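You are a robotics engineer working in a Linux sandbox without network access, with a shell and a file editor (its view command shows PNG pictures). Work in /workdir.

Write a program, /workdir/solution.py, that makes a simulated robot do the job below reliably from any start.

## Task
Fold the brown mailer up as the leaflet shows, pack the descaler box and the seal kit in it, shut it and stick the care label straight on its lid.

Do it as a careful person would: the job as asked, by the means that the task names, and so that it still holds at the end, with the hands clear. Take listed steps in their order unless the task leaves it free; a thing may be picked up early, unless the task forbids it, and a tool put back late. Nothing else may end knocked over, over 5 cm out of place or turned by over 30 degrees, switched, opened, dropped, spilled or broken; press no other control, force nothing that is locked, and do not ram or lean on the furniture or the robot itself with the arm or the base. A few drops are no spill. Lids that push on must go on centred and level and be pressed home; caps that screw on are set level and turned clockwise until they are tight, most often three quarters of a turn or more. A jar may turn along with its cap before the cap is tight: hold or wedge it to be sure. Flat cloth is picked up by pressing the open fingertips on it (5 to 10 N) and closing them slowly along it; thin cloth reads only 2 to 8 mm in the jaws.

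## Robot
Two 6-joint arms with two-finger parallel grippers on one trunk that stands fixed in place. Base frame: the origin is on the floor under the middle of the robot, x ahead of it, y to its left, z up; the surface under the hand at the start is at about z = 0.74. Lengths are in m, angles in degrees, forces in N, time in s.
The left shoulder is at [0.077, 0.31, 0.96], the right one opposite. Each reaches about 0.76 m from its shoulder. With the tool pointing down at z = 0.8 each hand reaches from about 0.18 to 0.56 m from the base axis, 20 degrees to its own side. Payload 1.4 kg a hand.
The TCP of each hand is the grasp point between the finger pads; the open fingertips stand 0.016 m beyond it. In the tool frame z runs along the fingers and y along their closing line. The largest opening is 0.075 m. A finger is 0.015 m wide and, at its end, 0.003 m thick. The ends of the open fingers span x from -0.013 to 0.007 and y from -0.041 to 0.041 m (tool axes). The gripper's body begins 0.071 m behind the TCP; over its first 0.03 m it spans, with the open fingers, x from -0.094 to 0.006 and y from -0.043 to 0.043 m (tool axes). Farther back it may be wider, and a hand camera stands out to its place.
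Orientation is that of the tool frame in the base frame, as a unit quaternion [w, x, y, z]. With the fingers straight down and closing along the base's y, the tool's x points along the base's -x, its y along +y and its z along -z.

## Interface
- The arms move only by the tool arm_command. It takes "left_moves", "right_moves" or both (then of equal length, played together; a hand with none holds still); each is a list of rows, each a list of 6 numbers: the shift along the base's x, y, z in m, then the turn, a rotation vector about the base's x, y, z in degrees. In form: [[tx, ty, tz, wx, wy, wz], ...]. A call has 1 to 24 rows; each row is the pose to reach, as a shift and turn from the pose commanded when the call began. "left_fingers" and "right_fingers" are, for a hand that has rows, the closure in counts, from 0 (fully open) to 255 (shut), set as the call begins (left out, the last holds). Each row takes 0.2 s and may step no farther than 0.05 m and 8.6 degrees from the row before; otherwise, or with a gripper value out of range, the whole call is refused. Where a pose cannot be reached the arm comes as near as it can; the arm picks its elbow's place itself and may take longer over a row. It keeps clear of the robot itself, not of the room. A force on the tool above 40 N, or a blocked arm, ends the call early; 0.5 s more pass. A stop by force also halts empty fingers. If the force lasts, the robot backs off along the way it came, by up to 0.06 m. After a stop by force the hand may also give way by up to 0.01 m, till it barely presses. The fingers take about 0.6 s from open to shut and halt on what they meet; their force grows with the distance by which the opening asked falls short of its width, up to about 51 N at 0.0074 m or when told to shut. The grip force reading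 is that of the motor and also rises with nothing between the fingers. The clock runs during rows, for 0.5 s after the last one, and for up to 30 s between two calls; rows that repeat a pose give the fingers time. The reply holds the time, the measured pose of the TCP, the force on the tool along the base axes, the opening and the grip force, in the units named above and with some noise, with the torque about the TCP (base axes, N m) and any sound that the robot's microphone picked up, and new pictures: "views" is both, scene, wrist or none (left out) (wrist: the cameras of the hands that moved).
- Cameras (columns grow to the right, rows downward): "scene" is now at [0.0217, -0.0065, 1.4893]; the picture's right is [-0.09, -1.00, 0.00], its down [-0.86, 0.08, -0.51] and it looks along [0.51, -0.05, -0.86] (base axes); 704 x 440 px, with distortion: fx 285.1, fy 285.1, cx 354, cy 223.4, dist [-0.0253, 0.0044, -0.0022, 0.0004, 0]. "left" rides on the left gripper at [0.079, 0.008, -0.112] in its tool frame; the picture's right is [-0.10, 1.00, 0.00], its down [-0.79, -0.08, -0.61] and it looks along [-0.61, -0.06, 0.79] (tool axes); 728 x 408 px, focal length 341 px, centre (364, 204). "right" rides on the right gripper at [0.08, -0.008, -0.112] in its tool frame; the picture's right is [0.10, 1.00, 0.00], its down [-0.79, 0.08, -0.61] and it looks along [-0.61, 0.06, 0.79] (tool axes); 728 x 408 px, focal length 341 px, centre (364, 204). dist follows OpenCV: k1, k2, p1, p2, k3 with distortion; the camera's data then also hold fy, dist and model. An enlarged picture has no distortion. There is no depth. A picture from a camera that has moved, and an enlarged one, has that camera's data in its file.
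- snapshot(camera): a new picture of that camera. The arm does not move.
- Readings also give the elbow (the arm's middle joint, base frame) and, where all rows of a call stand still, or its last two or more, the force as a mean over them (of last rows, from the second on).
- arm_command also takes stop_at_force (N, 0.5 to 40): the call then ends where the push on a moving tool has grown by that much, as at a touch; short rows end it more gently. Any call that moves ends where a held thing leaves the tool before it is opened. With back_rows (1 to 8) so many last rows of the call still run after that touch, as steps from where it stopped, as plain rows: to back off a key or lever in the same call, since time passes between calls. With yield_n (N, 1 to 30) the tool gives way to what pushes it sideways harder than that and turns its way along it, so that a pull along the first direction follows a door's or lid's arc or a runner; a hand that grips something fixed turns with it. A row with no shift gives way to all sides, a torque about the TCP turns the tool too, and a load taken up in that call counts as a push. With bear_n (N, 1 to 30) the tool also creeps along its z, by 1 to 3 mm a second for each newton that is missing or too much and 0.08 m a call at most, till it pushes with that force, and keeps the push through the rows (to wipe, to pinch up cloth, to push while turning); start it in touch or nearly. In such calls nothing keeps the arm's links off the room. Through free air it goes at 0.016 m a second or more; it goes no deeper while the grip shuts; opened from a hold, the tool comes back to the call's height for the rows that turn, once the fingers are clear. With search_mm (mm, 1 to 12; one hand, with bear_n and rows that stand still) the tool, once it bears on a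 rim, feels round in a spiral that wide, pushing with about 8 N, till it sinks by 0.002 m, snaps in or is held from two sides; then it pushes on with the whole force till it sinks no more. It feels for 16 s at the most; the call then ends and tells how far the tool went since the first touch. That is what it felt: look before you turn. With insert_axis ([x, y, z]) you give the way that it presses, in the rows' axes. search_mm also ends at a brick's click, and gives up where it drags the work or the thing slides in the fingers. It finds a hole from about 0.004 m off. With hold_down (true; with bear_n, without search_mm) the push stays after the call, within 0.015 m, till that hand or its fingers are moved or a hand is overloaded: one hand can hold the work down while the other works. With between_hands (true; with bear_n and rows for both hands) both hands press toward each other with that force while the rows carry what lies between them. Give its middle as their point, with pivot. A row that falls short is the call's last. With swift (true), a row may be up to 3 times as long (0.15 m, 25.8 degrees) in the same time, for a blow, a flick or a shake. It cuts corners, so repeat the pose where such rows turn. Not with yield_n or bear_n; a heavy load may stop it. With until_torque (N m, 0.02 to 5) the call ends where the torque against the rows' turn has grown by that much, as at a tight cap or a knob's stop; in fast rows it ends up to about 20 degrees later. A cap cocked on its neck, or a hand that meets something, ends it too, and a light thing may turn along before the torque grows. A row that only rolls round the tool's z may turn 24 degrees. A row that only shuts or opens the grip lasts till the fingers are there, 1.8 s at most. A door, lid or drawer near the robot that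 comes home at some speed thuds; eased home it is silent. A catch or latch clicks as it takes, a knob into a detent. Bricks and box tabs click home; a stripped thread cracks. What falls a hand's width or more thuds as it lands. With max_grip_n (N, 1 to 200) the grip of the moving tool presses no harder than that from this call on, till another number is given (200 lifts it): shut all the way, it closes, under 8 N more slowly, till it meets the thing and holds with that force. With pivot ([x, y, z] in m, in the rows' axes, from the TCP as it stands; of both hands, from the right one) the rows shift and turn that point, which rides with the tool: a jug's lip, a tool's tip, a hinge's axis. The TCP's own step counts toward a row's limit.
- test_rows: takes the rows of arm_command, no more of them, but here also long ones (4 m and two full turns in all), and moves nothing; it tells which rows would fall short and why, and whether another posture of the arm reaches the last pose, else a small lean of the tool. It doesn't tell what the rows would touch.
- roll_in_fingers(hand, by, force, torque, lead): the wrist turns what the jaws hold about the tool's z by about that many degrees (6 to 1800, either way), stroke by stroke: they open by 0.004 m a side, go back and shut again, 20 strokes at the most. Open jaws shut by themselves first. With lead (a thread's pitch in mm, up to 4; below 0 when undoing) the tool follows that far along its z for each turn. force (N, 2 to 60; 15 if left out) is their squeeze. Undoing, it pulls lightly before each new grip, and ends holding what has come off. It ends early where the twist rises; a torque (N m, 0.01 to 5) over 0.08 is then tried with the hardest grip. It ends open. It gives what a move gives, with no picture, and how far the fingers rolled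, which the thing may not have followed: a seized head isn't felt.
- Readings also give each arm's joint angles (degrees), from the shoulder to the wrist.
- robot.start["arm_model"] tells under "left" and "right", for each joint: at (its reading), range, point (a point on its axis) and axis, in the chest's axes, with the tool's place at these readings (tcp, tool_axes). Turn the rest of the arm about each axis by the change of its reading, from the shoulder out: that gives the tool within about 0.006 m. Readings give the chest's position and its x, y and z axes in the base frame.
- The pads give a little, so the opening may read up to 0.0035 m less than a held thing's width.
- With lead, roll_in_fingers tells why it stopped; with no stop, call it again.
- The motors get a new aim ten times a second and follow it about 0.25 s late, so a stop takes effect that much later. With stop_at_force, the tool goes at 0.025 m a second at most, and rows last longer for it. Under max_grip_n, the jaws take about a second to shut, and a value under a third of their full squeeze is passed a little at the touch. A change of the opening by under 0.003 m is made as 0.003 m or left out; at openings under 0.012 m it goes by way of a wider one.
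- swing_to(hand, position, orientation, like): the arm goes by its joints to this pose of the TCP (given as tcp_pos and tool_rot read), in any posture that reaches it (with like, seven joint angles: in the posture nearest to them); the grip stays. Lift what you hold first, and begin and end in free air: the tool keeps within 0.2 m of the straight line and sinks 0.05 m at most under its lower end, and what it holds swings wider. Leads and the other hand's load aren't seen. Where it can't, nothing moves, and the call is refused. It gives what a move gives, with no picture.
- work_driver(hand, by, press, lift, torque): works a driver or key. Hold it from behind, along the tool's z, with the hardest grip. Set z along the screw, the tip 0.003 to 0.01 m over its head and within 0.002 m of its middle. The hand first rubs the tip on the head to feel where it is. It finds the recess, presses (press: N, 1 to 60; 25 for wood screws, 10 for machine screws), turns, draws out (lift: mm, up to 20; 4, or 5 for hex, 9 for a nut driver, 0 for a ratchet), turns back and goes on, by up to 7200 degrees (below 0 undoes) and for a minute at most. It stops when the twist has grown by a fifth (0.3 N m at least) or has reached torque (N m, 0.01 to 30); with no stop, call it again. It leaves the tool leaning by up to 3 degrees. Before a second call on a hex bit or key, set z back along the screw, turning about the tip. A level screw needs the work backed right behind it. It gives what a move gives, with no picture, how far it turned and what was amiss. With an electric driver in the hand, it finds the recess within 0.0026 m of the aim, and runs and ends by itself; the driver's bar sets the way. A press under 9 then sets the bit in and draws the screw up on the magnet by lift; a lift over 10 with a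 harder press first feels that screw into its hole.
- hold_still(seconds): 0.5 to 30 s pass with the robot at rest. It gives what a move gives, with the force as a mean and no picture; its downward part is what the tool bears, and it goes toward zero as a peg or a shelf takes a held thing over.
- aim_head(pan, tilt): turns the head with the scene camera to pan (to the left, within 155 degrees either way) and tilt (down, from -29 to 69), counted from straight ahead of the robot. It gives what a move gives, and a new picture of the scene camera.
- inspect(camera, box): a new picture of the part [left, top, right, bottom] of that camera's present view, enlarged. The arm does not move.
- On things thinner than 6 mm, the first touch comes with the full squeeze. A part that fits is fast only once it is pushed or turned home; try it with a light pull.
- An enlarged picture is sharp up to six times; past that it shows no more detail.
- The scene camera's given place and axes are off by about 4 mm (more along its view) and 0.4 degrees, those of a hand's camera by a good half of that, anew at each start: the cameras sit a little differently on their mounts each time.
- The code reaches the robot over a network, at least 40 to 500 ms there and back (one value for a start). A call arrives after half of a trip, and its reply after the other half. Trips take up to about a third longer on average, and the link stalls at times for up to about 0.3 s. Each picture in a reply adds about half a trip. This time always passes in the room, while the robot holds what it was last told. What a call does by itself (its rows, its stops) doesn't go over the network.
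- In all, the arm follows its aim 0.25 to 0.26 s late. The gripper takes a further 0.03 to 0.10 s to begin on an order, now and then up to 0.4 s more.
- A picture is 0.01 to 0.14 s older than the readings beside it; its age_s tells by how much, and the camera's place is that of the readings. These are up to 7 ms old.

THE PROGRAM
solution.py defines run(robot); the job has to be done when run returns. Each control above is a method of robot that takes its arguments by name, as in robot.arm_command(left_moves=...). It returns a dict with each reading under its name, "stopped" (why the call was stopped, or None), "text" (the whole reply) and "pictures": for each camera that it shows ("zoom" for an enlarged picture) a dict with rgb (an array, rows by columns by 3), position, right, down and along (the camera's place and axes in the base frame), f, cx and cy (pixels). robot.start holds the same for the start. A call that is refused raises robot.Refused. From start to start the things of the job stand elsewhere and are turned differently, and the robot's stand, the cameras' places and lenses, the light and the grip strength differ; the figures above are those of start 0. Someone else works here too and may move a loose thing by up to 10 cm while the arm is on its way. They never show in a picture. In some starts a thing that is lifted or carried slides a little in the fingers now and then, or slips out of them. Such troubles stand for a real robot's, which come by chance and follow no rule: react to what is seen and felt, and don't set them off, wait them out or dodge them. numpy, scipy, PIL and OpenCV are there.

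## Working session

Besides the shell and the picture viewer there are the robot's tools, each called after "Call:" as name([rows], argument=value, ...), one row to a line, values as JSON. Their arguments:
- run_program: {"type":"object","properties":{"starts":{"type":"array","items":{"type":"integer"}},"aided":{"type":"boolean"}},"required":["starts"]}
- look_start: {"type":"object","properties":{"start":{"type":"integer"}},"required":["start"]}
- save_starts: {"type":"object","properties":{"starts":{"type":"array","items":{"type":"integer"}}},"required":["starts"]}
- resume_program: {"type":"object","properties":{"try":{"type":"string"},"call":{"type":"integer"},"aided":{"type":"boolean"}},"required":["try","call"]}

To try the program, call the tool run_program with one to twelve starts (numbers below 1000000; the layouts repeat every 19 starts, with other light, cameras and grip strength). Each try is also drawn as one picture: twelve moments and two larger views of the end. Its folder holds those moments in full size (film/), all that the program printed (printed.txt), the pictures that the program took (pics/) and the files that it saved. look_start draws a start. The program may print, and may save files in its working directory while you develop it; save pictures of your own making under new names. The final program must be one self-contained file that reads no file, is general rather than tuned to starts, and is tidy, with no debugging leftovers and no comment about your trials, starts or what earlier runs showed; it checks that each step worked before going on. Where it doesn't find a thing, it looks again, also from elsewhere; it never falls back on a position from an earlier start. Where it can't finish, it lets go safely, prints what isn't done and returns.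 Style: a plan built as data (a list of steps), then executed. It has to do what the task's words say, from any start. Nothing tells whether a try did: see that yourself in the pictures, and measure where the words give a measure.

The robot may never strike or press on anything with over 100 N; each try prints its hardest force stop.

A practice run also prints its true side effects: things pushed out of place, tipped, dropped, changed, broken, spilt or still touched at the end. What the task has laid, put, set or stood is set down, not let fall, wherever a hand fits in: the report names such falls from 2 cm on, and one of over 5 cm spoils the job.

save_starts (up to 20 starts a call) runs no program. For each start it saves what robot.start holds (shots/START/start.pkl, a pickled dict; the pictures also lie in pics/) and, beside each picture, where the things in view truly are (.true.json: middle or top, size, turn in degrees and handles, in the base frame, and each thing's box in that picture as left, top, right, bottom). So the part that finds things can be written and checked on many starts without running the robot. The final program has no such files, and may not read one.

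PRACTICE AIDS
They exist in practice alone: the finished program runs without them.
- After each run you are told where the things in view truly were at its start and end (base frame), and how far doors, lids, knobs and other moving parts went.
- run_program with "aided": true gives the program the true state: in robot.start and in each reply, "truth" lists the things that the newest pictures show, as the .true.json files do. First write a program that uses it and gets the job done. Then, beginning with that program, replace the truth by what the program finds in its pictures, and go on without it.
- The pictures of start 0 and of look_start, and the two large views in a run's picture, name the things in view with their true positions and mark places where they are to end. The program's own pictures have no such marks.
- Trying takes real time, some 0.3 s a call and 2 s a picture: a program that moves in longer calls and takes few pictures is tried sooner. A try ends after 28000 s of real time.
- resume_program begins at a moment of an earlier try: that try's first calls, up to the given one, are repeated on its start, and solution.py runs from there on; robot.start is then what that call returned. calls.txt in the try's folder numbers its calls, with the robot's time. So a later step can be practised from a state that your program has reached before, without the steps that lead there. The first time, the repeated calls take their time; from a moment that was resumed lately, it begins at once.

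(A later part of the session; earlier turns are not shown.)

```bash
cd /workdir; cat src/c_motion.py src/d_vision.py
```

```text
# ---------------------------------------------------------------- motion

# A waypoint puts a point of the fingertips (touch, from their middle) at a place and pushes with a force.
# Waypoints are written for the right hand, and mirrored for the left. A plain number is a straight rise.
Way = namedtuple("Way", "at tool force touch", defaults=((0, 0, 0), (0, 0)))
Move = namedtuple("Move", "ways jaws step wait grip", defaults=(None, 25, 0, None))
Rows = namedtuple("Rows", "tcp tool force point")
POINTING_DOWN = np.diag([-1., 1, -1])
OPEN, FULL_PUSH = 75, 8


def aim(yaw=0, tilt=0, lean=0):
    """The tool pointing down, its camera yawed from the front to its own side, its top tilted outward
    and leant toward the lid."""
    return turn(Y, tilt) @ turn(X, -lean) @ turn(Z, 90 + yaw) @ POINTING_DOWN


def move(side, ways, jaws=None, **options):
    return Move({side: ways}, jaws, **options)


def for_hand(way, side):
    """A waypoint's place, tool, force and point of the tool, for one of the hands."""
    mirror = vec(side, 1, 1)
    return (mirror * way.at, mirror[:, None] * way.tool * (1, side, 1), mirror * way.force,
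            FINGERTIP + (way.touch[0], side * way.touch[1], 0))


def interpolate(state, ways, side, step, swivel=6):
    """Rows that lead from a state (TCP, tool, force) through the waypoints."""
    tcp, tool, force = state
    rows = []
    for way in ways:
        if isinstance(way, Way):
            at, to_tool, to_force, point = for_hand(way, side)
        else:
            point = FINGERTIP
            at, to_tool, to_force = (tcp + tool @ point) * (1, 1, 0) + way * Z, tool, np.zeros(3)
        start, swing = tcp + tool @ point, to_rotvec(to_tool @ tool.T)
        spans = (np.linalg.norm(at - start) / step, np.linalg.norm(swing) / swivel, np.linalg.norm(to_force - force) / 2.5)
        count = max(1, int(np.ceil(max(spans) - 1e-6)))
        share = np.arange(1, count + 1)[:, None] / count
        tools = from_rotvec(share * swing) @ tool
        rows.append((start + share * (at - start) - tools @ point, tools, force + share * (to_force - force),
                     np.tile(point, (count, 1))))
        tcp, tool, force = (values[-1] for values in rows[-1][:3])
    return Rows(*map(np.concatenate, zip(*rows)))


def in_steps(start, poses):
    """The poses, with others put between wherever a step is longer than the robot takes."""
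    steps = []
    for tcp, tool in poses:
        shift, swing = tcp - start[0], to_rotvec(tool @ start[1].T)
        count = int(max(np.linalg.norm(shift) / 49, np.linalg.norm(swing) / 8.5)) + 1
        steps += [(start[0] + shift * k / count, from_rotvec(swing * k / count) @ start[1]) for k in range(1, count + 1)]
        start = tcp, tool
    return steps


class Rig:
    """Drives both arms to true poses, allowing for their errors, friction and softness."""

    def __init__(self, robot):
        self.robot, self.reply = robot, robot.start
        self.arms = {side: Arm(side, robot.start) for side in HAND}
        self.commanded = {side: self.reading(side) for side in HAND}
        self.joints = {side: self.read_joints(side) for side in HAND}
        self.drift = {side: np.zeros(6) for side in HAND}
        self.force = {side: np.zeros(3) for side in HAND}
        self.misses = {side: [np.zeros(6)] * 3 for side in HAND}
        self.clicks = 0

    def call(self, name, **arguments):
        try:
            reply = getattr(self.robot, name)(**arguments)
        except self.robot.Refused as refusal:
            raise Trouble(f"{name} was refused: {refusal}")
        if "left_tcp_pos" in reply:
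            self.reply = reply
        self.clicks += len(re.findall(r"heard:.*click", reply.get("text", "")))
        return reply

    def reading(self, side):
        w, x, y, z = self.reply[f"{HAND[side]}_tool_rot"]
        return np.array(self.reply[f"{HAND[side]}_tcp_pos"]) * 1000 - TABLE_TOP, Rotation.from_quat([x, y, z, w]).as_matrix()

    def read_joints(self, side):
        return self.arms[side].inverse(*self.reading(side))

    def opening(self, side):
        return self.reply[f"{HAND[side]}_grip_width"] * 1000

    def state(self, side, frame):
        """Where the hand was last sent, in a frame."""
        tcp, tool = self.arms[side].true_pose(self.joints[side])
        return frame.into(tcp), frame.axes.T @ tool, self.force[side] @ frame.axes

    def hand_view(self, side):
        picture = self.call("snapshot", camera=HAND[side])["pictures"][HAND[side]]
        return View.of(picture)

    def height_over_aim(self, side):
        """How far the hand has stayed above where it was last sent."""
        arm = self.arms[side]
        return (arm.true_pose(self.read_joints(side))[0] - arm.true_pose(self.joints[side])[0])[2]

    def joints_at(self, side, rows, frame):
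        joints = self.arms[side].joints_for(frame.out(rows.tcp), frame.axes @ rows.tool)
        if self.arms[side].margin(joints).min() < 0:
            raise OutOfReach(f"the {HAND[side]} hand cannot reach that far")
        return joints

    def play(self, moves, frame):
        states = {side: self.state(side, frame) for side in HAND}

        def track(side, each):
            rows = interpolate(states[side], each.ways[side], side, each.step)
            states[side] = rows.tcp[-1], rows.tool[-1], rows.force[-1]
            return self.joints_at(side, rows, frame), rows.force @ frame.axes.T, rows.point

        for each, tracks in [(each, {side: track(side, each) for side in each.ways}) for each in moves]:
            options = {} if each.grip is None else {"max_grip_n": each.grip}
            if each.jaws is not None:
                options.update({f"{HAND[side]}_fingers": round(255 * (1 - each.jaws / OPEN)) for side in tracks})
            self.send({side: self.commands(side, *track) for side, track in tracks.items()}, each.wait, options)
            for side in tracks:
                self.note_miss(side)

    def go_and_play(self, moves, frame):
        for side, ways in moves[0].ways.items():
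            self.travel(side, ways[0], frame)
        self.play(moves, frame)

    def commands(self, side, joints, forces, points):
        """Poses to command so that the soft joints come to these angles and push with these forces."""
        arm, leads = self.arms[side], []
        for row in joints:
            self.drift[side] = np.clip(self.drift[side] + (row - self.joints[side]) / .15, -1, 1)
            self.joints[side] = row
            leads.append(self.drift[side] * JOINT_FRICTION)
        aims = joints + leads - self.usual_miss(side)
        pushes = arm.give(joints, forces, points)

        def poses(share):
            return list(zip(*arm.forward(np.clip(aims + share * pushes, arm.low + .3, arm.high - .3))))

        # A hard push aims far beyond the hand, and has to be eased where it would aim into the robot's trunk.
        hardest, share = np.linalg.norm(forces, axis=1).argmax(), 1
        push = np.linalg.norm(forces[hardest])
        while push > FULL_PUSH and share * push > 2 and self.falls_short(side, poses(1.05 * share)[hardest]):
            share -= 2 / push
        self.force[side] = share * forces[-1]
        return poses(share)

    def rows(self, side, poses):
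        tcp0, tool0 = self.commanded[side]
        return {f"{HAND[side]}_moves": [[*map(float, (tcp - tcp0) / 1000), *map(float, to_rotvec(tool @ tool0.T))] for tcp, tool in poses]}

    def falls_short(self, side, pose):
        return "would fall short" in self.call("test_rows", **self.rows(side, [pose]))["text"]

    def usual_miss(self, side):
        return np.mean(self.misses[side][-40:], 0)

    def note_miss(self, side):
        """Learns by how much the joints come to rest beside their aim in free air."""
        tcp, tool, force = self.state(side, AHEAD)
        miss = self.read_joints(side) - self.joints[side]
        if (tcp + tool @ FINGERTIP)[2] > 70 and not force.any() and np.abs(miss).max() < 2.5:
            self.misses[side].append(self.usual_miss(side) + np.clip(miss, -.7, .7))

    def send(self, tracks, wait=0, options=None, patience=3):
        tracks = {side: in_steps(self.commanded[side], poses) for side, poses in tracks.items()}
        count = max(map(len, tracks.values())) + wait
        tracks = {side: poses + poses[-1:] * (count - len(poses)) for side, poses in tracks.items()}
        done = 0
        while done < count:
            arguments, before = dict(options or {}), dict(self.commanded)
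            for side, poses in tracks.items():
                arguments.update(self.rows(side, poses[done:done + 24]))
            reply = self.call("arm_command", **arguments)
            self.commanded.update({side: poses[done:done + 24][-1] for side, poses in tracks.items()})
            stopped = reply["stopped"] or ""
            at_rest = [side for side in HAND if all(np.linalg.norm(tcp - before[side][0]) < 15 for tcp, _ in tracks.get(side, []))]
            if patience and ("held thing" in stopped or any(f"{HAND[side]} hand" in stopped for side in at_rest)):
                # Card that leaves the jaws or jolts a hand at rest stops both where they stand, so both are sent on afresh.
                done += int(re.search(r"row (\d+)", stopped)[1])
                self.commanded = {side: self.reading(side) for side in HAND}
                self.send({side: [tracks[side][done - 1] if side in tracks else before[side]] for side in HAND}, 2, options, patience - 1)
            elif stopped or re.search(r"short|out of reach|would meet", reply["text"]):
                self.start_from_readings(stopped)
                raise Trouble(stopped or "a hand fell short of its path")
            else:
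                done += 24

    def start_from_readings(self, stopped):
        """After a movement has gone wrong, each hand is sent to where it stands."""
        for side, hand in HAND.items():
            stands, self.joints[side] = self.reading(side), self.read_joints(side)
            self.drift[side], self.force[side] = np.zeros(6), np.zeros(3)
            if not stopped:
                self.call("swing_to", hand=hand, position=self.reply[f"{hand}_tcp_pos"], orientation=self.reply[f"{hand}_tool_rot"],
                          like=self.reply[f"{hand}_joint angles"])
            self.commanded[side] = stands

    def travel(self, side, way, frame):
        """Goes by the joints to a far pose, no lower than the lower end."""
        arm = self.arms[side]
        rows = interpolate(self.state(side, frame), [way], side, 1000, 360)
        start, end = self.joints[side], self.joints_at(side, rows, frame)[-1]
        joints = np.linspace(start, end, int(np.abs(end - start).max() / 4) + 3)
        tcp, tool = arm.forward(joints)
        for lift in (1, .75, .5, .25, 0):
            raised = arm.inverse(tcp + lift * np.outer(np.maximum(tcp[[0, -1], 2].min() - tcp[:, 2], 0), Z), tool)
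            if arm.margin(raised).min() >= 0:
                joints = raised
                break
        self.send({side: self.commands(side, joints[1:], np.zeros((len(joints) - 1, 3)), FINGERTIP)})
        self.note_miss(side)


# ---------------------------------------------------------------- seeing

Hues = namedtuple("Hues", "warm pink light")
Block = namedtuple("Block", "length width height")
Found = namedtuple("Found", "frame bottom share")
NOT_FOUND = Found(None, 0, 0)
GOODS, BOARD = Block(78, 48, 18), Block(170, 110, 8)
CREASE_RANGES = {"wall": (0, 115), "lid": (-20, 95), "flap": (-5, 115), "ear": (-40, 130), "wing": (-30, 130)}
LABEL, FEEDER, LABEL_TO_FEEDER = Block(80, 46, 0), Block(120, 118, 75), 60


def hues(view, table=(0, 0, 0)):
    """Log colour ratios against the table's: card is warm, white and red are pink, green is the opposite."""
    red, green, blue = np.moveaxis(np.log(cv2.GaussianBlur(view.rgb.astype(np.float32), (0, 0), .7) + 8), -1, 0)
    return Hues((red - blue) / 2 - table[0], (red + blue) / 2 - green - table[1], green - table[2])


def table_hue(view):
    """The commonest colour in front of the robot."""
    pixels = view.project(grid(np.arange(330, 620, 8), np.arange(-450, 450, 8), [0]))
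    samples = np.column_stack([view.sample(image, pixels) for image in hues(view)])
    samples = samples[samples[:, 2] > np.nanpercentile(samples[:, 2], 80) - .5]
    votes = (np.linalg.norm(samples[::20, None, :2] - samples[:, :2], axis=2) < .025).sum(1)
    return np.median(samples[np.linalg.norm(samples[:, :2] - samples[::20][votes.argmax(), :2], axis=1) < .03], 0)


def ramp(values, middle, width):
    return np.clip((values - middle) / width, -1, 1)


def card_evidence(seen):
    """1 on card, -1 on the table, 0 on whatever may hide either."""
    lit = (seen.light > -1) | ((seen.warm > .15) & (seen.pink < .05))
    return ramp(seen.warm, .075, .04) * (lit & (np.abs(seen.pink) < .04 + np.abs(seen.warm) / 4))


def lit_warmth(view):
    seen = hues(view)
    return np.where(seen.light > 4.2, seen.warm, np.nan)


def block_faces(frame, block, bottom):
    low, high = (frame.out(rectangle(block.length, block.width, z)) for z in (bottom, bottom + block.height))
    return [high] + [vec(low[k - 1], low[k], high[k], high[k - 1]) for k in range(4 if block.height else 0)]


def mailer_faces(frame, angles):
    return [frame.out(PANELS[name].corners @ rotation.T + shift) for name, (rotation, shift) in placements(angles).items()]


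def cover(view, faces):
    """The pixels that these faces fill."""
    mask = np.zeros(view.rgb.shape[:2], np.uint8)
    pixels = np.int32(8 * np.clip(view.project(np.concatenate(faces)) - .5, -9999, 9999))
    for corners in np.split(pixels, np.cumsum([len(face) for face in faces[:-1]])):
        cv2.fillPoly(mask, [corners], 1, shift=3)
    return mask


def overlap(view, evidence, faces):
    mask = cover(view, faces)
    return cv2.mean(evidence, mask)[0] * cv2.countNonZero(mask)


def climb(score, start, steps, scales=(4, 2, 1)):
    """Pattern search for the highest score."""
    best, top, changes = start, score(start), np.diag(steps)[np.flatnonzero(steps)]
    for scale in scales:
        last = None
        while top != last:
            last = top
            for change in scale * np.vstack([changes, -changes]):
                while (value := score(best + change)) > top:
                    best, top = best + change, value
    return best, top


def rim_samples(view, faces):
    """Points on the outer rim of the faces as blends of their corners, with outward normals in the picture."""
    corners, mask = np.concatenate(faces), cover(view, faces).astype(np.float32)
    blends, directions = edge_blends(faces, 3)
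    points = blends @ corners
    pixels = view.project(points)
    normals = (view.project(points + directions) - pixels) @ vec((0, -1), (1, 0))
    normals /= np.linalg.norm(normals, axis=1, keepdims=True) + 1e-9
    outward = view.sample(mask, pixels - 2.5 * normals) - view.sample(mask, pixels + 2.5 * normals)
    keep = np.abs(outward) > .7
    return blends[keep], normals[keep] * np.sign(outward[keep, None])


Fit = namedtuple("Fit", "values matches share information")


def fit_rim(image, contrast, model, guess, spread, reaches):
    """Fits a model's rim to the places where the image drops, seeking within ever fewer pixels of it.

    The model turns values into a view and faces.
    """
    values, nothing = guess, Fit(guess, 0, 0, None)
    for reach in reaches:
        view, faces = model(values)
        blends, normals = rim_samples(view, faces)
        pixels = view.project(blends @ np.concatenate(faces))
        offsets = np.arange(-reach - 2, reach + 2.1, .5)
        profiles = view.sample(image, pixels[:, None] + normals[:, None] * offsets[:, None])
        drops = np.nan_to_num(profiles[:, :-8] - profiles[:, 8:])
        peaks, found = drops.argmax(1)[:, None], drops.max(1) > contrast
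        if found.sum() < 20:
            return nothing
        weights = np.maximum(drops - .6 * drops.max(1, keepdims=True), 1e-9) * (np.abs(np.arange(drops.shape[1]) - peaks) < 8)
        targets = pixels + normals * (weights @ offsets[4:-4] / weights.sum(1))[:, None]

        def misfit(trial):
            view, faces = model(trial)
            gaps = ((view.project(blends @ np.concatenate(faces)) - targets) * normals).sum(1)
            return np.r_[gaps[found], (trial - guess) / spread]

        result = least_squares(misfit, values, loss="cauchy", f_scale=max(.5, reach / 6), max_nfev=20)
        values = result.x
    matches = int((np.abs(result.fun[:-len(guess)]) < 1.2).sum())
    return Fit(values, matches, matches / len(found), result.jac.T @ result.jac)


def blobs(view, mask, z, area):
    """Frames along the long sides of the patches in a mask that have about this area at this height."""
    contours, _ = cv2.findContours(cv2.morphologyEx(np.uint8(mask), cv2.MORPH_CLOSE, np.ones((3, 3))),
                                   cv2.RETR_LIST, cv2.CHAIN_APPROX_SIMPLE)
    frames = []
    for contour in contours:
        centre, sides, yaw = cv2.minAreaRect(np.float32(view.onto(contour[:, 0] + .5, z)[:, :2]))
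        if .4 < sides[0] * sides[1] / area < 2.5:
            frames.append(Frame(*centre, yaw + 90 * (sides[0] < sides[1])))
    return frames


def bare_table(seen):
    pink = seen.pink - .1 * np.maximum(seen.light, 0)  # Bright patches come out paler.
    return np.uint8((np.abs(seen.warm) < .075) & (np.abs(pink + .02) < .06) & (seen.light > -1))


def outline(mask):
    """The filled convex outline round the large patches of a mask."""
    _, regions, sizes, _ = cv2.connectedComponentsWithStats(cv2.morphologyEx(mask, cv2.MORPH_OPEN, np.ones((5, 5))))
    areas = sizes[regions, cv2.CC_STAT_AREA] * (regions > 0)
    wide = cv2.findNonZero(np.uint8(areas > areas.max() / 6))
    if wide is None:
        raise Trouble("the table is not to be seen")
    return cv2.fillConvexPoly(0 * mask, cv2.convexHull(wide), 1)


def densest(view, evidence, width, z):
    """Yields the places on the table, well apart, where the evidence is strongest over so many pixels."""
    places = grid(np.arange(250, 700, 10), np.arange(-600, 450, 10), [z])
    density = np.nan_to_num(view.sample(cv2.blur(evidence, (width, width)), view.project(places)), nan=-1)
    while True:
        place = places[density.argmax()]
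        density[np.linalg.norm(places - place, axis=1) < 110] = -1
        yield place


def find_blank(view, table):
    """The flat blank, wherever it lies and however it is turned."""
    small, warmth, blank = view.shrunk(2), lit_warmth(view), BLANK - BLANK_MIDDLE
    seen = hues(small, table)
    evidence = np.where(outline(bare_table(seen)), card_evidence(seen), np.float32(-.3))
    found = sorted((climb(lambda pose: overlap(small, evidence, [Frame(*pose).out(blank)]), vec(*middle[:2], yaw), (4, 4, 2))
                    for middle in islice(densest(small, evidence, 35, 0), 2) for yaw in range(0, 360, 24)), key=lambda each: -each[1])
    fits = [fit_rim(warmth, .06, lambda pose: (view, [Frame(*pose).out(blank)]), pose, vec(20, 20, 10), (8, 4, 2))
            for pose, _ in found[:12]]
    best = max(fits, key=lambda fit: fit.matches)
    return Found(Frame(*best.values).shifted(*-BLANK_MIDDLE[:2]), 0, best.share)


def fit_block(view, image, contrast, pose, block, bottom, height_doubt):
    fit = fit_rim(image, contrast, lambda values: (view, block_faces(Frame(*values[:3]), block, values[3])),
                  vec(*pose, bottom), vec(20, 20, 20, height_doubt), (12, 6, 3))
    return Found(Frame(*fit.values[:3]), fit.values[3], fit.share)


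def find_goods(view, table, pinkness, near, reach, height_doubt=.1, hidden=0):
    """The red (pinkness 1) or green (-1) one of the goods, lying flat within reach of a point and at about its height."""
    bottom = near[2]
    colour = np.where(hidden, np.nan, pinkness * hues(view, table).pink)
    evidence = np.nan_to_num(ramp(colour, .12, .05) + .3)
    found = [climb(lambda pose: overlap(view, evidence, block_faces(Frame(*pose), GOODS, bottom)), seed.pose, (1, 1, 2))
             for seed in blobs(view, evidence > .3, bottom + GOODS.height, GOODS.length * GOODS.width)
             if np.linalg.norm(seed.origin - near) < reach]
    return max((fit_block(view, colour, .07, pose, GOODS, bottom, height_doubt) for pose, _ in found),
               key=lambda each: each.share, default=NOT_FOUND)


def feeder_of(label):
    return label.shifted(0, LABEL_TO_FEEDER)


def whiteness(view):
    """Brightness in blue as a share of the brightest patch's, with the label's print wiped out."""
    blue = cv2.morphologyEx(cv2.GaussianBlur(view.rgb[..., 2].astype(np.float32), (0, 0), .7), cv2.MORPH_CLOSE, np.ones((7, 7)))
    return blue / np.percentile(blue, 99.7)


def refind_label(view, frame, height, height_doubt):
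    """The label, lying level near where it is expected."""
    white = whiteness(view)
    evidence = ramp(white, .84, .07)
    pose, _ = climb(lambda pose: overlap(view, evidence, block_faces(Frame(*pose), LABEL, height)), frame.pose, (1, 1, 1))
    return fit_block(view, white, .1, pose, LABEL, height, height_doubt)


def find_label(view, table):
    """The white label on its dark feeder, with v toward the feeder."""
    seen = hues(view, table)
    white = np.where(seen.light < -.45, ramp(seen.light, -.45, .2), np.maximum(ramp(seen.pink, .02, .02), -.3))
    dark = -ramp(seen.light, -.55, .2)

    def score(pose):
        label = block_faces(Frame(*pose), LABEL, FEEDER.height)
        return overlap(view, white - dark, label) + overlap(view, dark, label + block_faces(feeder_of(Frame(*pose)), FEEDER, 0))

    found = []
    for feeder in islice(densest(view, dark * outline(bare_table(seen)), 50, FEEDER.height), 4):
        climbs = [climb(score, Frame(*feeder[:2], yaw).shifted(0, -LABEL_TO_FEEDER).pose, (1, 1, 1), (8, 3, 1))
                  for yaw in range(0, 360, 45)]
        found += [refind_label(view, Frame(*pose), FEEDER.height, .1) for pose, _ in sorted(climbs, key=lambda each: -each[1])[:3]]
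    return max(found, key=lambda each: each.share)


def sharpness(view):
    """High on the edges and corrugated rims of the card, a little below zero on its faces."""
    slope = np.tanh(np.hypot(*np.gradient(hues(view).light)) / .08)
    return 2 * cv2.GaussianBlur(slope, (0, 0), 1.3) - cv2.GaussianBlur(slope, (0, 0), 5) - .25


def visible_edges(view, faces):
    lines = np.zeros(view.rgb.shape[:2], np.uint8)
    for face in sorted(faces, key=lambda face: -np.linalg.norm(face.mean(0) - view.place)):
        corners = [np.int32(8 * np.clip(view.project(face) - .5, -9999, 9999))]
        cv2.polylines(cv2.fillPoly(lines, corners, 0, shift=3), corners, True, 1, 2, shift=3)
    return lines


def unhidden(view, balls):
    """The pixels that none of these balls hides."""
    mask = np.ones(view.rgb.shape[:2], np.uint8)
    for at, radius in balls:
        depth = (at - view.place) @ view.axes[:, 2]
        if depth > 2 * radius:
            cv2.circle(mask, np.int32(view.project(at)).tolist(), int(radius * view.focal[0] / depth), 0, -1)
    return mask


def card_on_table(view, table, on_table, balls):
    """Card evidence for the unhidden pixels that have the table top behind them."""
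    rows, columns = view.rgb.shape[:2]
    pixels = grid(np.arange(rows), np.arange(columns))[:, ::-1] + .5
    return card_evidence(hues(view, table)) * unhidden(view, balls) * on_table(view.onto(pixels, 0)).reshape(rows, columns)


def find_mailer(view, table, on_table, balls, frame, angles, worked, locked):
    """The mailer near where it was, with the creases just worked on as expected or anywhere else.

    Returns its frame, its angles and how well card fills its outline.
    """
    small, clear = view.shrunk(2), unhidden(view, balls)
    evidence, edges = card_on_table(small, table, on_table, balls), sharpness(view) * clear
    loose = worked + [name for name in angles if name not in worked and name not in locked]
    ranges = [CREASE_RANGES[name.split()[-1]] for name in worked]
    usual = vec(*frame.pose, *(angles[name] for name in loose))

    def angles_of(values):
        return {**angles, **dict(zip(loose, values[3:]))}

    def faces(values):
        return mailer_faces(Frame(*values[:3]), angles_of(values))

    def score(values):
        if any(not low <= angle <= high for angle, (low, high) in zip(values[3:], ranges)):
            return -np.inf
        shape = faces(values)
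        return overlap(small, evidence, shape) + (edges[visible_edges(view, shape) > 0].sum() - np.abs(values - usual)[3:].sum()) / 2

    values = usual
    for _ in range(2):
        values, _ = climb(score, values, [.7, .7, .5] + [0] * len(loose), (16, 6, 2, 1))
        for index, (low, high) in enumerate(ranges, 3):
            trials = np.tile(values, ((high - low) // 3 + 1, 1))
            trials[:, index] = np.linspace(low, high, len(trials))
            values = max([values, *trials], key=score)
    values, top = climb(score, values, [.5, .5, .3] + [1] * len(loose), (4, 2, 1))
    fitted = fit_rim(np.where(clear, lit_warmth(view), np.nan), .06, lambda values: (view, faces(values)), values,
                     vec(3, 3, 2, *[1.5] * len(loose)), (5, 3, 2)).values
    # The rim gives the finer measure, except of creases that show by their edges within the outline.
    kept = [index < 3 or score(np.where(pick, fitted, values)) > top - 150 for index, pick in enumerate(np.eye(len(values)))]
    values = np.where(kept, fitted, values)
    inside = evidence[cover(small, faces(values)) * unhidden(small, balls) > 0]
    return Frame(*values[:3]), angles_of(values), ((inside > .5).sum() - 8 * (inside < -.5).sum()) / max(len(inside), 1)


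def find_moved_mailer(view, table, on_table, balls, frame, angles):
    """Roughly where the mailer lies after it was pushed a hand's width or so."""
    evidence, edges = card_on_table(view, table, on_table, balls), sharpness(view) * unhidden(view, balls)
    shape = mailer_faces(Frame(0, 0, 0), angles)

    def score(pose):
        faces = [Frame(*pose).out(face) for face in shape]
        return overlap(view, evidence, faces) + 2 * edges[visible_edges(view, faces) > 0].sum()

    seeds = sorted(frame.pose + grid(np.arange(-100, 101, 25), np.arange(-100, 101, 25), [-30, 0, 30]), key=score)
    return Frame(*max((climb(score, seed, (2, 2, 2)) for seed in seeds[-6:]), key=lambda found: found[1])[0])
```

```bash
cd /workdir; cat src/f_room.py; sed -n 330,470p src/e_moves.py
```

```text
# ---------------------------------------------------------------- room to work

MAP_X, MAP_Y, CELL = np.arange(100, 900, 4), np.arange(-700, 700, 4), 4
TRUNK_FRONT, TRUNK_TOP = 172, 105
GRIPPER = FINGERTIP + vec(*[(x, way * half, -back) for way in (1, -1) for x, half, back in (
    (0, 3, 0), (-20, 6, 16), (-45, 14, 46), (-75, 21, 64), (7, 23, 71), (-94, 43, 80), (-45, 43, 87), (7, 43, 87),
    (-94, 43, 117), (7, 43, 117), (58, 25, 107), (100, 25, 107), (100, 25, 150))])
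BLANK_RIM = np.vstack([edge_blends([BLANK], 9)[0] @ BLANK, BLANK])
LID_UP_RIM = BLANK_RIM[BLANK_RIM[:, 1] < 50]
TRAY_RIM = grid(np.linspace(-81, 81, 7), [-47, 47], [0])
Poses = namedtuple("Poses", "tcp tool force point")
Stage = namedtuple("Stage", "rim poses")


def signed_distance(mask):
    """Distance to a region of the map, below zero inside it."""
    return CELL * (distance_transform_edt(~mask) - distance_transform_edt(mask))


def strain(margins):
    """Grows steeply as margins, in mm, run out."""
    margins = np.asarray(margins)
    return np.where(margins > 0, np.exp(-np.abs(margins) / 8), 1 - margins / 4).sum()


def poses_of(moves, side):
    """The waypoints of one hand in these moves."""
    ways = [way for each in moves for way in each.ways.get(side, []) if isinstance(way, Way)]
    at, tool, force, point = map(np.array, zip(*(for_hand(way, side) for way in ways)))
    return Poses(at - apply(tool, point), tool, force, point)


class Room:
    """Where the table ends and where things stand on it."""

    def __init__(self, view, table, mailer, goods, label):
        seen, cells = hues(view, table), grid(MAP_X, MAP_Y, [0])

        def on_map(mask):
            return np.uint8(view.sample(np.float32(mask), view.project(cells)) > .5).reshape(len(MAP_X), len(MAP_Y))

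        def near(frame, half_length, half_width):
            return (np.abs(frame.into(cells)[:, :2]) < (half_length, half_width)).all(1).reshape(bare.shape)

        bare = on_map(bare_table(seen))
        top = np.maximum.accumulate(outline(bare)) > 0
        self.to_edge = signed_distance(~top)
        things = (self.to_edge > 8) & (bare == 0) & (cv2.dilate(on_map(cover(view, mailer)), np.ones((3, 3))) == 0)
        things = cv2.morphologyEx(np.uint8(things), cv2.MORPH_OPEN, np.ones((3, 3))) > 0
        if label:
            things |= near(label, LABEL.length / 2, LABEL.width / 2)
        low = np.any([near(frame, 70, 60) for frame in goods] + [np.zeros_like(things)], 0)
        self.to_board, self.to_tall_things = signed_distance(things & low), signed_distance(things & ~low)
        self.board_shift = np.zeros(3)

    def with_board_shifted(self, shift):
        room = copy(self)
        room.board_shift = shift
        return room

    @staticmethod
    def read(distances, points):
        cells = (points[..., :2] - (MAP_X[0], MAP_Y[0])) / CELL
        return map_coordinates(distances, np.moveaxis(cells, -1, 0), order=1, mode="nearest")

    def to_things(self, points):
        return np.minimum(self.read(self.to_tall_things, points), self.read(self.to_board, points - self.board_shift))

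    def on_table(self, points):
        return self.read(self.to_edge, points) > 3

    def hand_margins(self, arm, poses, frame):
        """What these poses leave to the joints' limits, the trunk, low things and tall things."""
        tcp, tool = frame.out(poses.tcp), frame.axes @ poses.tool
        joints = arm.joints_for(tcp, tool)
        # The robot keeps clear of its trunk by where the hand is sent to, so the first newtons of each push have to fit in.
        force = poses.force * FULL_PUSH / np.maximum(np.linalg.norm(poses.force, axis=1, keepdims=True), FULL_PUSH)
        sent = arm.forward(joints + arm.give(joints, force @ frame.axes.T, poses.point))
        body, read_body = (at[:, None] + GRIPPER @ axes.transpose(0, 2, 1) for at, axes in ((tcp, tool), sent))
        read_body = np.where(np.isnan(read_body), body, read_body)
        body[:, :2] += apply(tool, poses.point - FINGERTIP)[:, None]
        height = body[..., 2]
        return vec(arm.margin(joints).min(),
                   np.maximum(read_body[..., 0] - TRUNK_FRONT, read_body[..., 2] - TRUNK_TOP).min(),
                   np.maximum(self.to_things(body) - 6, height - 30).min(),
                   np.maximum(self.read(self.to_tall_things, body) - 8, height - 80).min())

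    def front_overhang(self, frame):
        """How far the front wall's edge stands out over the table's, where it is lifted."""
        return -self.read(self.to_edge, frame.out([FRONT_FLAP.pad(0, 0).at]))[0]

    def mailer_margins(self, rim, frame):
        overhang = self.front_overhang(frame)
        return vec(self.to_things(frame.out(rim)).min() - 8,
                   self.read(self.to_edge, frame.out(vec((-205, -25, 0), (205, -25, 0), (-80, -46, 0), (80, -46, 0)))).min(),
                   max(-overhang - 6, overhang - 8))

    def hand_strain(self, arms, moves, frame, reaching_for_a_thing=False):
        sides = {side for each in moves for side in each.ways}
        return sum(strain(self.hand_margins(arms[side], poses_of(moves, side), frame)[:2 if reaching_for_a_thing else 4])
                   for side in sides)

    def work_strain(self, arms, stages, frame):
        """The strain of the next stage of the work, and a little of the later ones', for which the mailer can be moved again."""
        strains = [strain(self.mailer_margins(rim, frame)) + sum(strain(self.hand_margins(arms[side], poses[side], frame)) for side in HAND)
                   for rim, poses in stages]
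        return strains[0] + np.log1p(strains[1:]).sum() / 2

    def work_place(self, arms, stages, now):
        """Where the mailer should lie for these stages of the work, and the strain that is left there."""
        def score(pose):
            return -self.work_strain(arms, stages, Frame(*pose)) - now.gap_to(Frame(*pose)) / 500

        seeds = sorted(grid([345, 375, 405], np.arange(-120, 81, 40), [-100, -90, -80]), key=score)[-3:]
        place = Frame(*max((climb(score, seed, (2, 3, 1)) for seed in [now.pose, *seeds]), key=lambda found: found[1])[0])
        return place, self.work_strain(arms, stages, place)

    def edge_to_shove(self, arms, board, blank, stages):
        """The board's edge to push on where the board lies on the blank or crowds these stages of the work, else None."""
        def strain_after(edge):
            shift = -SHOVE * edge.axes @ X
            rim = board.out(grid(np.linspace(-.5, .5, 5) * BOARD.length, np.linspace(-.5, .5, 3) * BOARD.width, [0])) + shift
            return (self.with_board_shifted(shift).work_place(arms, stages, blank)[1] + self.best_shove(arms, edge)[0]
                    + strain([self.read(self.to_tall_things, rim).min(), self.read(self.to_edge, rim).min()]))

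        ways = sorted(ways_off_blank(board, blank), key=lambda way: way[1])
        if ways[0][1] > 9:
            return ways[0][0]
        now = self.work_place(arms, stages, blank)[1]
        strains = {edge: strain_after(edge) for edge, distance in ways if distance < SHOVE and now > 1.8}
        return min((edge for edge in strains if strains[edge] < now - .8), key=strains.get, default=None)

    def best_pin(self, arms, side, blank, force):
        """The way of pressing on the flat blank that leaves a hand the most room; in the frame AHEAD."""
        spots = [spot for spot in blank.out(grid([-110, -35, 35, 110], [0], [0]).tolist() + [(0, 140, 0)]) if self.read(self.to_edge, spot[None]) > 20]
        pins = [pin_down(side, AHEAD.into(spot) * (side, 1, 1), lean, force) for spot in spots for lean in (0, -22)]
        return min(pins, key=lambda moves: self.hand_strain(arms, moves, AHEAD))

    def best_shove(self, arms, edge, height=2):
        shoves = [shove_board(tilt, height) for tilt in (0, 8, -12)]
        return min(((self.hand_strain(arms, moves, edge, True), moves) for moves in shoves), key=lambda each: each[0])

    def slide_path(self, rim, start, goal):
        """Poses close together along which the mailer slides past the things on the table."""
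        first, last = (frame.shifted(*BLANK_MIDDLE[:2]).pose for frame in (start, goal))
        shares, knots = np.linspace(0, 1, 25), np.linspace(0, 1, 5)

        def along(vias, end):
            return np.column_stack([np.interp(shares, knots, column) for column in np.vstack([first, vias.reshape(3, 3), end]).T])

        def score(vias, end):
            poses = along(vias, end)
            rims = poses[:, None] * (1, 1, 0) + (rim - BLANK_MIDDLE) @ turn(Z, poses[:, 2]).transpose(0, 2, 1)
            strains = [strain([things, edge - 70]) for things, edge in
                       zip(self.to_things(rims).min(1), self.read(self.to_edge, poses))]
            steps = np.linalg.norm(np.diff(poses, axis=0) * (1, 1, 2), axis=1)
            return -steps @ (1 + np.convolve(strains, (1, 1), "valid")) - steps @ steps / 20

        turning = wrap(last[2] - first[2])
        ends = [vec(*last[:2], first[2] + each) for each in (turning, turning - 360 * np.sign(turning)) if abs(each) < 260]
        vias, _, end = max(((*climb(lambda vias: score(vias, end), np.linspace(first, end, 5)[1:4].ravel(), (3, 3, 2) * 3), end)
                            for end in ends), key=lambda found: found[1])
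        return [Frame(*pose).shifted(*-BLANK_MIDDLE[:2]) for pose in along(vias, end)]

    def best_stroke(self, arms, path, flat):
        """The way of dragging the mailer along a path that leaves the hands the most room."""
        def stroke_strain(spots, leans):
            tracks = np.array([frame.out(spots) for frame in path])
            margins = [(tracks[:, 1, 1] - tracks[:, 0, 1]).min() - 150, self.read(self.to_edge, tracks).min() - 10]
            moves = dragging(path, spots, leans, tilt)
            hands = [self.hand_margins(arms[side], poses_of(moves, side), AHEAD) for side in HAND]
            return strain(np.concatenate([margins, *hands])) - sum(leans) / 500 - np.ptp(tracks[len(path) // 2, :, 1]) / 1000

        pairs = ((110, 0), (-110, 0)), ((0, -70), (0, 160)), ((110, -10), (-50, 140)), ((-110, -10), (50, 140))
        pairs, tilt = (pairs, 10) if flat else ([((126, 0), (-126, 0))], 30)
        choices = [(vec((*pair[way], 2.5), (*pair[1 - way], 2.5)), leans) for pair in pairs for way in (0, 1)
                   for leans in ((0, 0), (0, -22), (-22, 0), (-22, -22))]
        return dragging(path, *min(choices, key=lambda choice: stroke_strain(*choice)), tilt)

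    def free_spot(self, arms, mailer, lean):
        """A bare place left of the mailer where goods can be set down and taken again by a hand that leans well over."""
        def spot_strain(spot):
            rim = spot.out(grid([-45, 0, 45], [-45, 0, 45], [0]))
            margins = self.to_things(rim).min(), self.read(self.to_edge, rim).min(), -mailer.into(rim)[:, 0].max() - 130
            return strain(margins) + self.hand_strain(arms, take_goods(LEFT, 0, lean) + take_goods(LEFT, 0, -33), spot)

        return min((Frame(x, y, -90) for x, y in grid(np.arange(280, 560, 20), np.arange(60, 460, 20))), key=spot_strain)

    def label_grip_and_place(self, arms, label, now):
        """The grip on the label and the place of the shut mailer that leave the hands the most room."""
        def peel_strain(grip):
            moves = grip.approach(FEEDER.height * Z) + grip.peel(FEEDER.height * Z)
            return self.hand_strain(arms, moves, label, True) + grip.slope / 40 + abs(grip.swing) / 200

        def best_place(grip):
            moves = grip.lay(LABEL_ON_LID) + press_label(LEFT, LABEL_ON_LID)
            poses = {side: poses_of(moves, side) for side in HAND}

            def score(pose):
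                goal = Frame(*pose)
                rim = goal.out(TRAY_RIM)
                margins = [self.hand_margins(arms[side], poses[side], goal) for side in HAND]
                margins.append([self.to_things(rim).min() - 10, self.read(self.to_edge, rim).min() - 10])
                return -strain(np.concatenate(margins)) - self.hand_strain(arms, carrying(now, goal), now) - now.gap_to(goal) / 500

            pose, top = climb(score, now.pose + (25, 0, 20), (4, 4, 2))
            return top - peel_strain(grip), grip, Frame(*pose)

        grips = sorted((LabelGrip(swing, slope) for swing in (-15, 0, 15, 28) for slope in (35, 40, 46)), key=peel_strain)
        return max(map(best_place, grips[:4]), key=lambda found: found[0])[1:]


def board_under(goods):
    first, second = (frame.origin for frame in goods)
    return Frame(*(first + second)[:2] / 2, heading(second - first))


def ways_off_blank(board, blank):
    """Yields each edge of the board, and how far the board has to be pushed by it to be clear of the blank."""
    for quarter, (length, width) in enumerate([BOARD[:2], BOARD[1::-1]] * 2):
        edge = board.shifted(0, 0, 90 * quarter).shifted(length / 2, 0)
        rim = edge.into(blank.out(BLANK_RIM))
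        yield edge, 7 - rim[np.abs(rim[:, 1]) < width / 2 + 3, 0].min(initial=7)


def dragging(path, spots, leans, tilt):
    """Both hands press on spots of the blank and drag it along a path; in the frame AHEAD."""
    stages = {}
    for side, spot, lean in zip(HAND, spots, leans):
        tool = aim(0, tilt, lean)
        track = np.array([AHEAD.into(frame.out(spot)) for frame in path]) * (side, 1, 1)
        track += (track - track[0]) * (.05 + 3 / max(np.linalg.norm(track[-1] - track[0]), 6))
        steps = np.gradient(track, axis=0)
        pulls = 3 * steps / max(np.linalg.norm(steps, axis=1).mean(), 10 / len(track)) - 4 * Z
        stages[side] = ([Way(track[0] + 90 * Z, tool)], [Way(track[0] + 6 * Z, tool)], [Way(track[0], tool), Way(track[0], tool, -4 * Z)],
                        [Way(at, tool, pull) for at, pull in zip(track, pulls)] + [Way(track[-1], tool, -Z), 30],
                        [Way(track[-1] + (60, 0, 110), aim(0, 22, lean))])
    return [Move({side: stages[side][k] for side in HAND}, 0, step) for k, step in enumerate((25, 25, 3, 8, 25))]


            move(side, caps[:6]),
            move(side, caps[6:9]),
            move(side, caps[9:], step=6),
            move(side, [on_lid(66, -20, 1.5), on_lid(70, -10, 1.5), on_lid(75, -2, 1.5)], step=6)]


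def on_lid(lid, lean, push):
    """The rear finger of the half open hand on the lid."""
    return Way(LID_HINGE + turn(X, lid) @ (25, 1, 53), turn(X, -lean) @ aim(90, 25), -push * turn(X, lid) @ Y, (6, -CAP_JAWS / 2))


def press_lid(side, push):
    return [move(side, [on_lid(82, 2, 2), on_lid(88, 2, 2), on_lid(90, 2, 2), on_lid(90, 3, push)], step=6, wait=3)]


def leave_lid(side):
    return [move(side, [on_lid(90, 3, 0), on_lid(70, 3, 0), 110], step=5), move(side, [resting(90), resting()])]


def over_goods(z, lean=-33):
    return Way((0, -3, z), aim(0, 0, lean))


def take_goods(side, bottom, lean):
    """In a frame on the goods whose v runs along them."""
    return [move(side, [over_goods(45, lean)], 66),
            move(side, [over_goods(bottom + 9, lean)], step=8),
            move(side, [over_goods(bottom + 9, lean)], 0, wait=5, grip=15),
            move(side, [over_goods(30, lean), over_goods(100, lean)])]


def set_goods_down(side, bottom, lean):
    return [move(side, [over_goods(100, lean), over_goods(30, lean)]),
            move(side, [over_goods(bottom + 9, lean)], step=8),
            move(side, [over_goods(bottom + 9, lean)], 56, wait=2),
            move(side, [over_goods(100, lean)], grip=200)]


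def over_tray(u, v, z, push=0):
    return Way((u, v, z), aim(0, 0, -33), -push * Z)


def bring_goods(side, u):
    return [move(side, [over_tray(170, -30, 100), over_tray(u, -25, 100)])]


def put_goods(side, u):
    """Sets the goods down against the back wall, which leaves the tuck flap room before them."""
    return [move(side, [over_tray(u, 3, 80)]),
            move(side, [over_tray(u, 3, 19), over_tray(u, 8, 18), over_tray(u, 7, 11, 1)], step=8),
            move(side, [over_tray(u, 7, 11)], 52, wait=2),
            move(side, [over_tray(u, 5, 30), over_tray(u, -15, 100), over_tray(170, -30, 110), resting()], grip=200)]


def nudge_goods(side):
    """Reaches across the tray and draws the goods there away from the side wall."""
    def at(u, v, z):
        return Way((u, v, z), aim(0, 18, -33))

    return [move(side, [at(170, -30, 110), at(-66, -20, 100), at(-70, -2, 70)], 0),
            move(side, [at(-71, -2, 13), at(-59, -2, 13), at(-66, -2, 14)], step=8),
            move(side, [at(-68, -2, 70), at(-66, -20, 100), at(170, -30, 110), resting()])]


def carrying(start, goal, lean=-18):
    """Both hands take the tray between them and slide it to another place; in its frame at the start."""
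    shift, turning = start.into(goal.origin), wrap(goal.yaw - start.yaw)

    def at(side, share, u, z, push=0):
        turned = turn(Z, side * turning * share)
        return Way(share * shift * (side, 1, 0) + turned @ (u, -10, z), turn(Z, side * turning * share / 2) @ aim(0, 26, lean),
                   -push * turned @ X)

    stages = ([(0, 115, 90), (0, 95, 28)], [(0, 83, 28), (0, 83, 28, 4)], [(share, 83, 28, 4) for share in np.linspace(0, 1, 9)],
              [(1, 86, 28), (1, 100, 30), (1, 120, 95)])
    return [Move({side: [at(side, *each) for each in stage] for side in HAND}, 0, step)
            for stage, step in zip(stages, (25, 5, 15, 15))]


LABEL_ON_LID = vec(20, 0, 60)


class LabelGrip(namedtuple("LabelGrip", "swing slope")):
    """The right hand comes at the label's front edge sloping down, and swung to the left."""

    def way(self, at, v, z, jaws=0):
        """Places the tip of the lower finger."""
        return Way(at + vec(0, v, z), turn(X, -self.slope) @ turn(Z, self.swing) @ aim(-90, 0, -90), touch=(0, -jaws / 2))

    def approach(self, at):
        return [move(RIGHT, [self.way(at, -15, 65), self.way(at, -35, 25)], 26)]

    def peel(self, at):
        """The lower finger first bends the label up to its own slope, for shutting on a level label would wedge it."""
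        along, across = turn(X, -self.slope)[1:, 1:].T
        below, bent = (-23, -4) + 12 * along, -9 * along - 3 * across
        return [move(RIGHT, [self.way(at, *below - (24, -5), 26)]),
                move(RIGHT, [self.way(at, *below, 26), self.way(at, below[0], below[1] + 9, 26), self.way(at, *bent, 26)], step=4),
                *(move(RIGHT, [self.way(at, *bent, jaws)], jaws, wait=1, grip=200) for jaws in (17, 8)),
                move(RIGHT, [self.way(at, *bent, 8)] * 2 + [self.way(at, -8, 16), self.way(at, -15, 65)], 0, step=5)]

    def lay(self, at):
        """The left hand pins the label to the lid while the gluey right finger is drawn out from under it."""
        def pin(u, z, push=0):
            return Way((u - at[0], at[1] + 9, at[2] + z), aim(90, 35, 10), -push * Z)

        return [Move({RIGHT: [self.way(at, -15, 70)], LEFT: [pin(120, 70)]}, 0),
                move(RIGHT, [self.way(at, -4, 18)], step=10),
                move(RIGHT, [self.way(at, -9, 2)], step=3, wait=2),
                move(LEFT, [pin(22, 30), pin(22, 8)]),
                move(LEFT, [pin(22, 1), pin(22, 1, 10)], step=4),
                move(RIGHT, [self.way(at, -7, 8)], 12, wait=2),
                move(RIGHT, [self.way(at, -33, 8)], step=3),
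                move(RIGHT, [self.way(at, -36, 40), self.way(at, -15, 70)], step=8),
                move(LEFT, [pin(22, 2), pin(22, 30), pin(150, 70)])]


def press_label(side, at):
    """Dabs the label all over, from its middle outward."""
    spots = sorted(grid([-32, -11, 11, 32], [-17, 0, 17], [0]), key=lambda spot: abs(spot[0]))
    dabs = [Way((at + spot) * (side, 1, 1) + z * Z, aim(0, 15, -15), -push * Z)
            for spot in spots for z, push in ((6, 0), (.5, 4), (.5, 4), (6, 0))]
    return [move(side, [Way((100, 0, 120), aim(0, 15, -15)), dabs[0]._replace(at=dabs[0].at + 25 * Z)], 0),
            move(side, dabs, step=12), move(side, [110, resting()])]


SHOVE = 38


def shove_board(tilt, height):
    """Both fingers of the open left hand push the board along -u, in a frame on its edge."""
    stages = [(-10, 90)], [(-10, 10)], [(-8, height), (SHOVE, height), (SHOVE - 6, 6)], [(SHOVE - 10, 110)]
    return [move(LEFT, [Way((u, 0, z), aim(90, tilt), touch=(6, 0)) for u, z in stage], OPEN, step=step)
            for stage, step in zip(stages, (25, 25, 4, 25))]


def pin_down(side, at, lean, force):
    return [move(side, [Way(at + z * Z, aim(0, 10, lean), -push * Z) for z, push in stage], 0)
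            for stage in ([(90, 0)], [(9, 0), (2.5, 0), (2.5, force)], [(3, 0), (110, 0)])]
```

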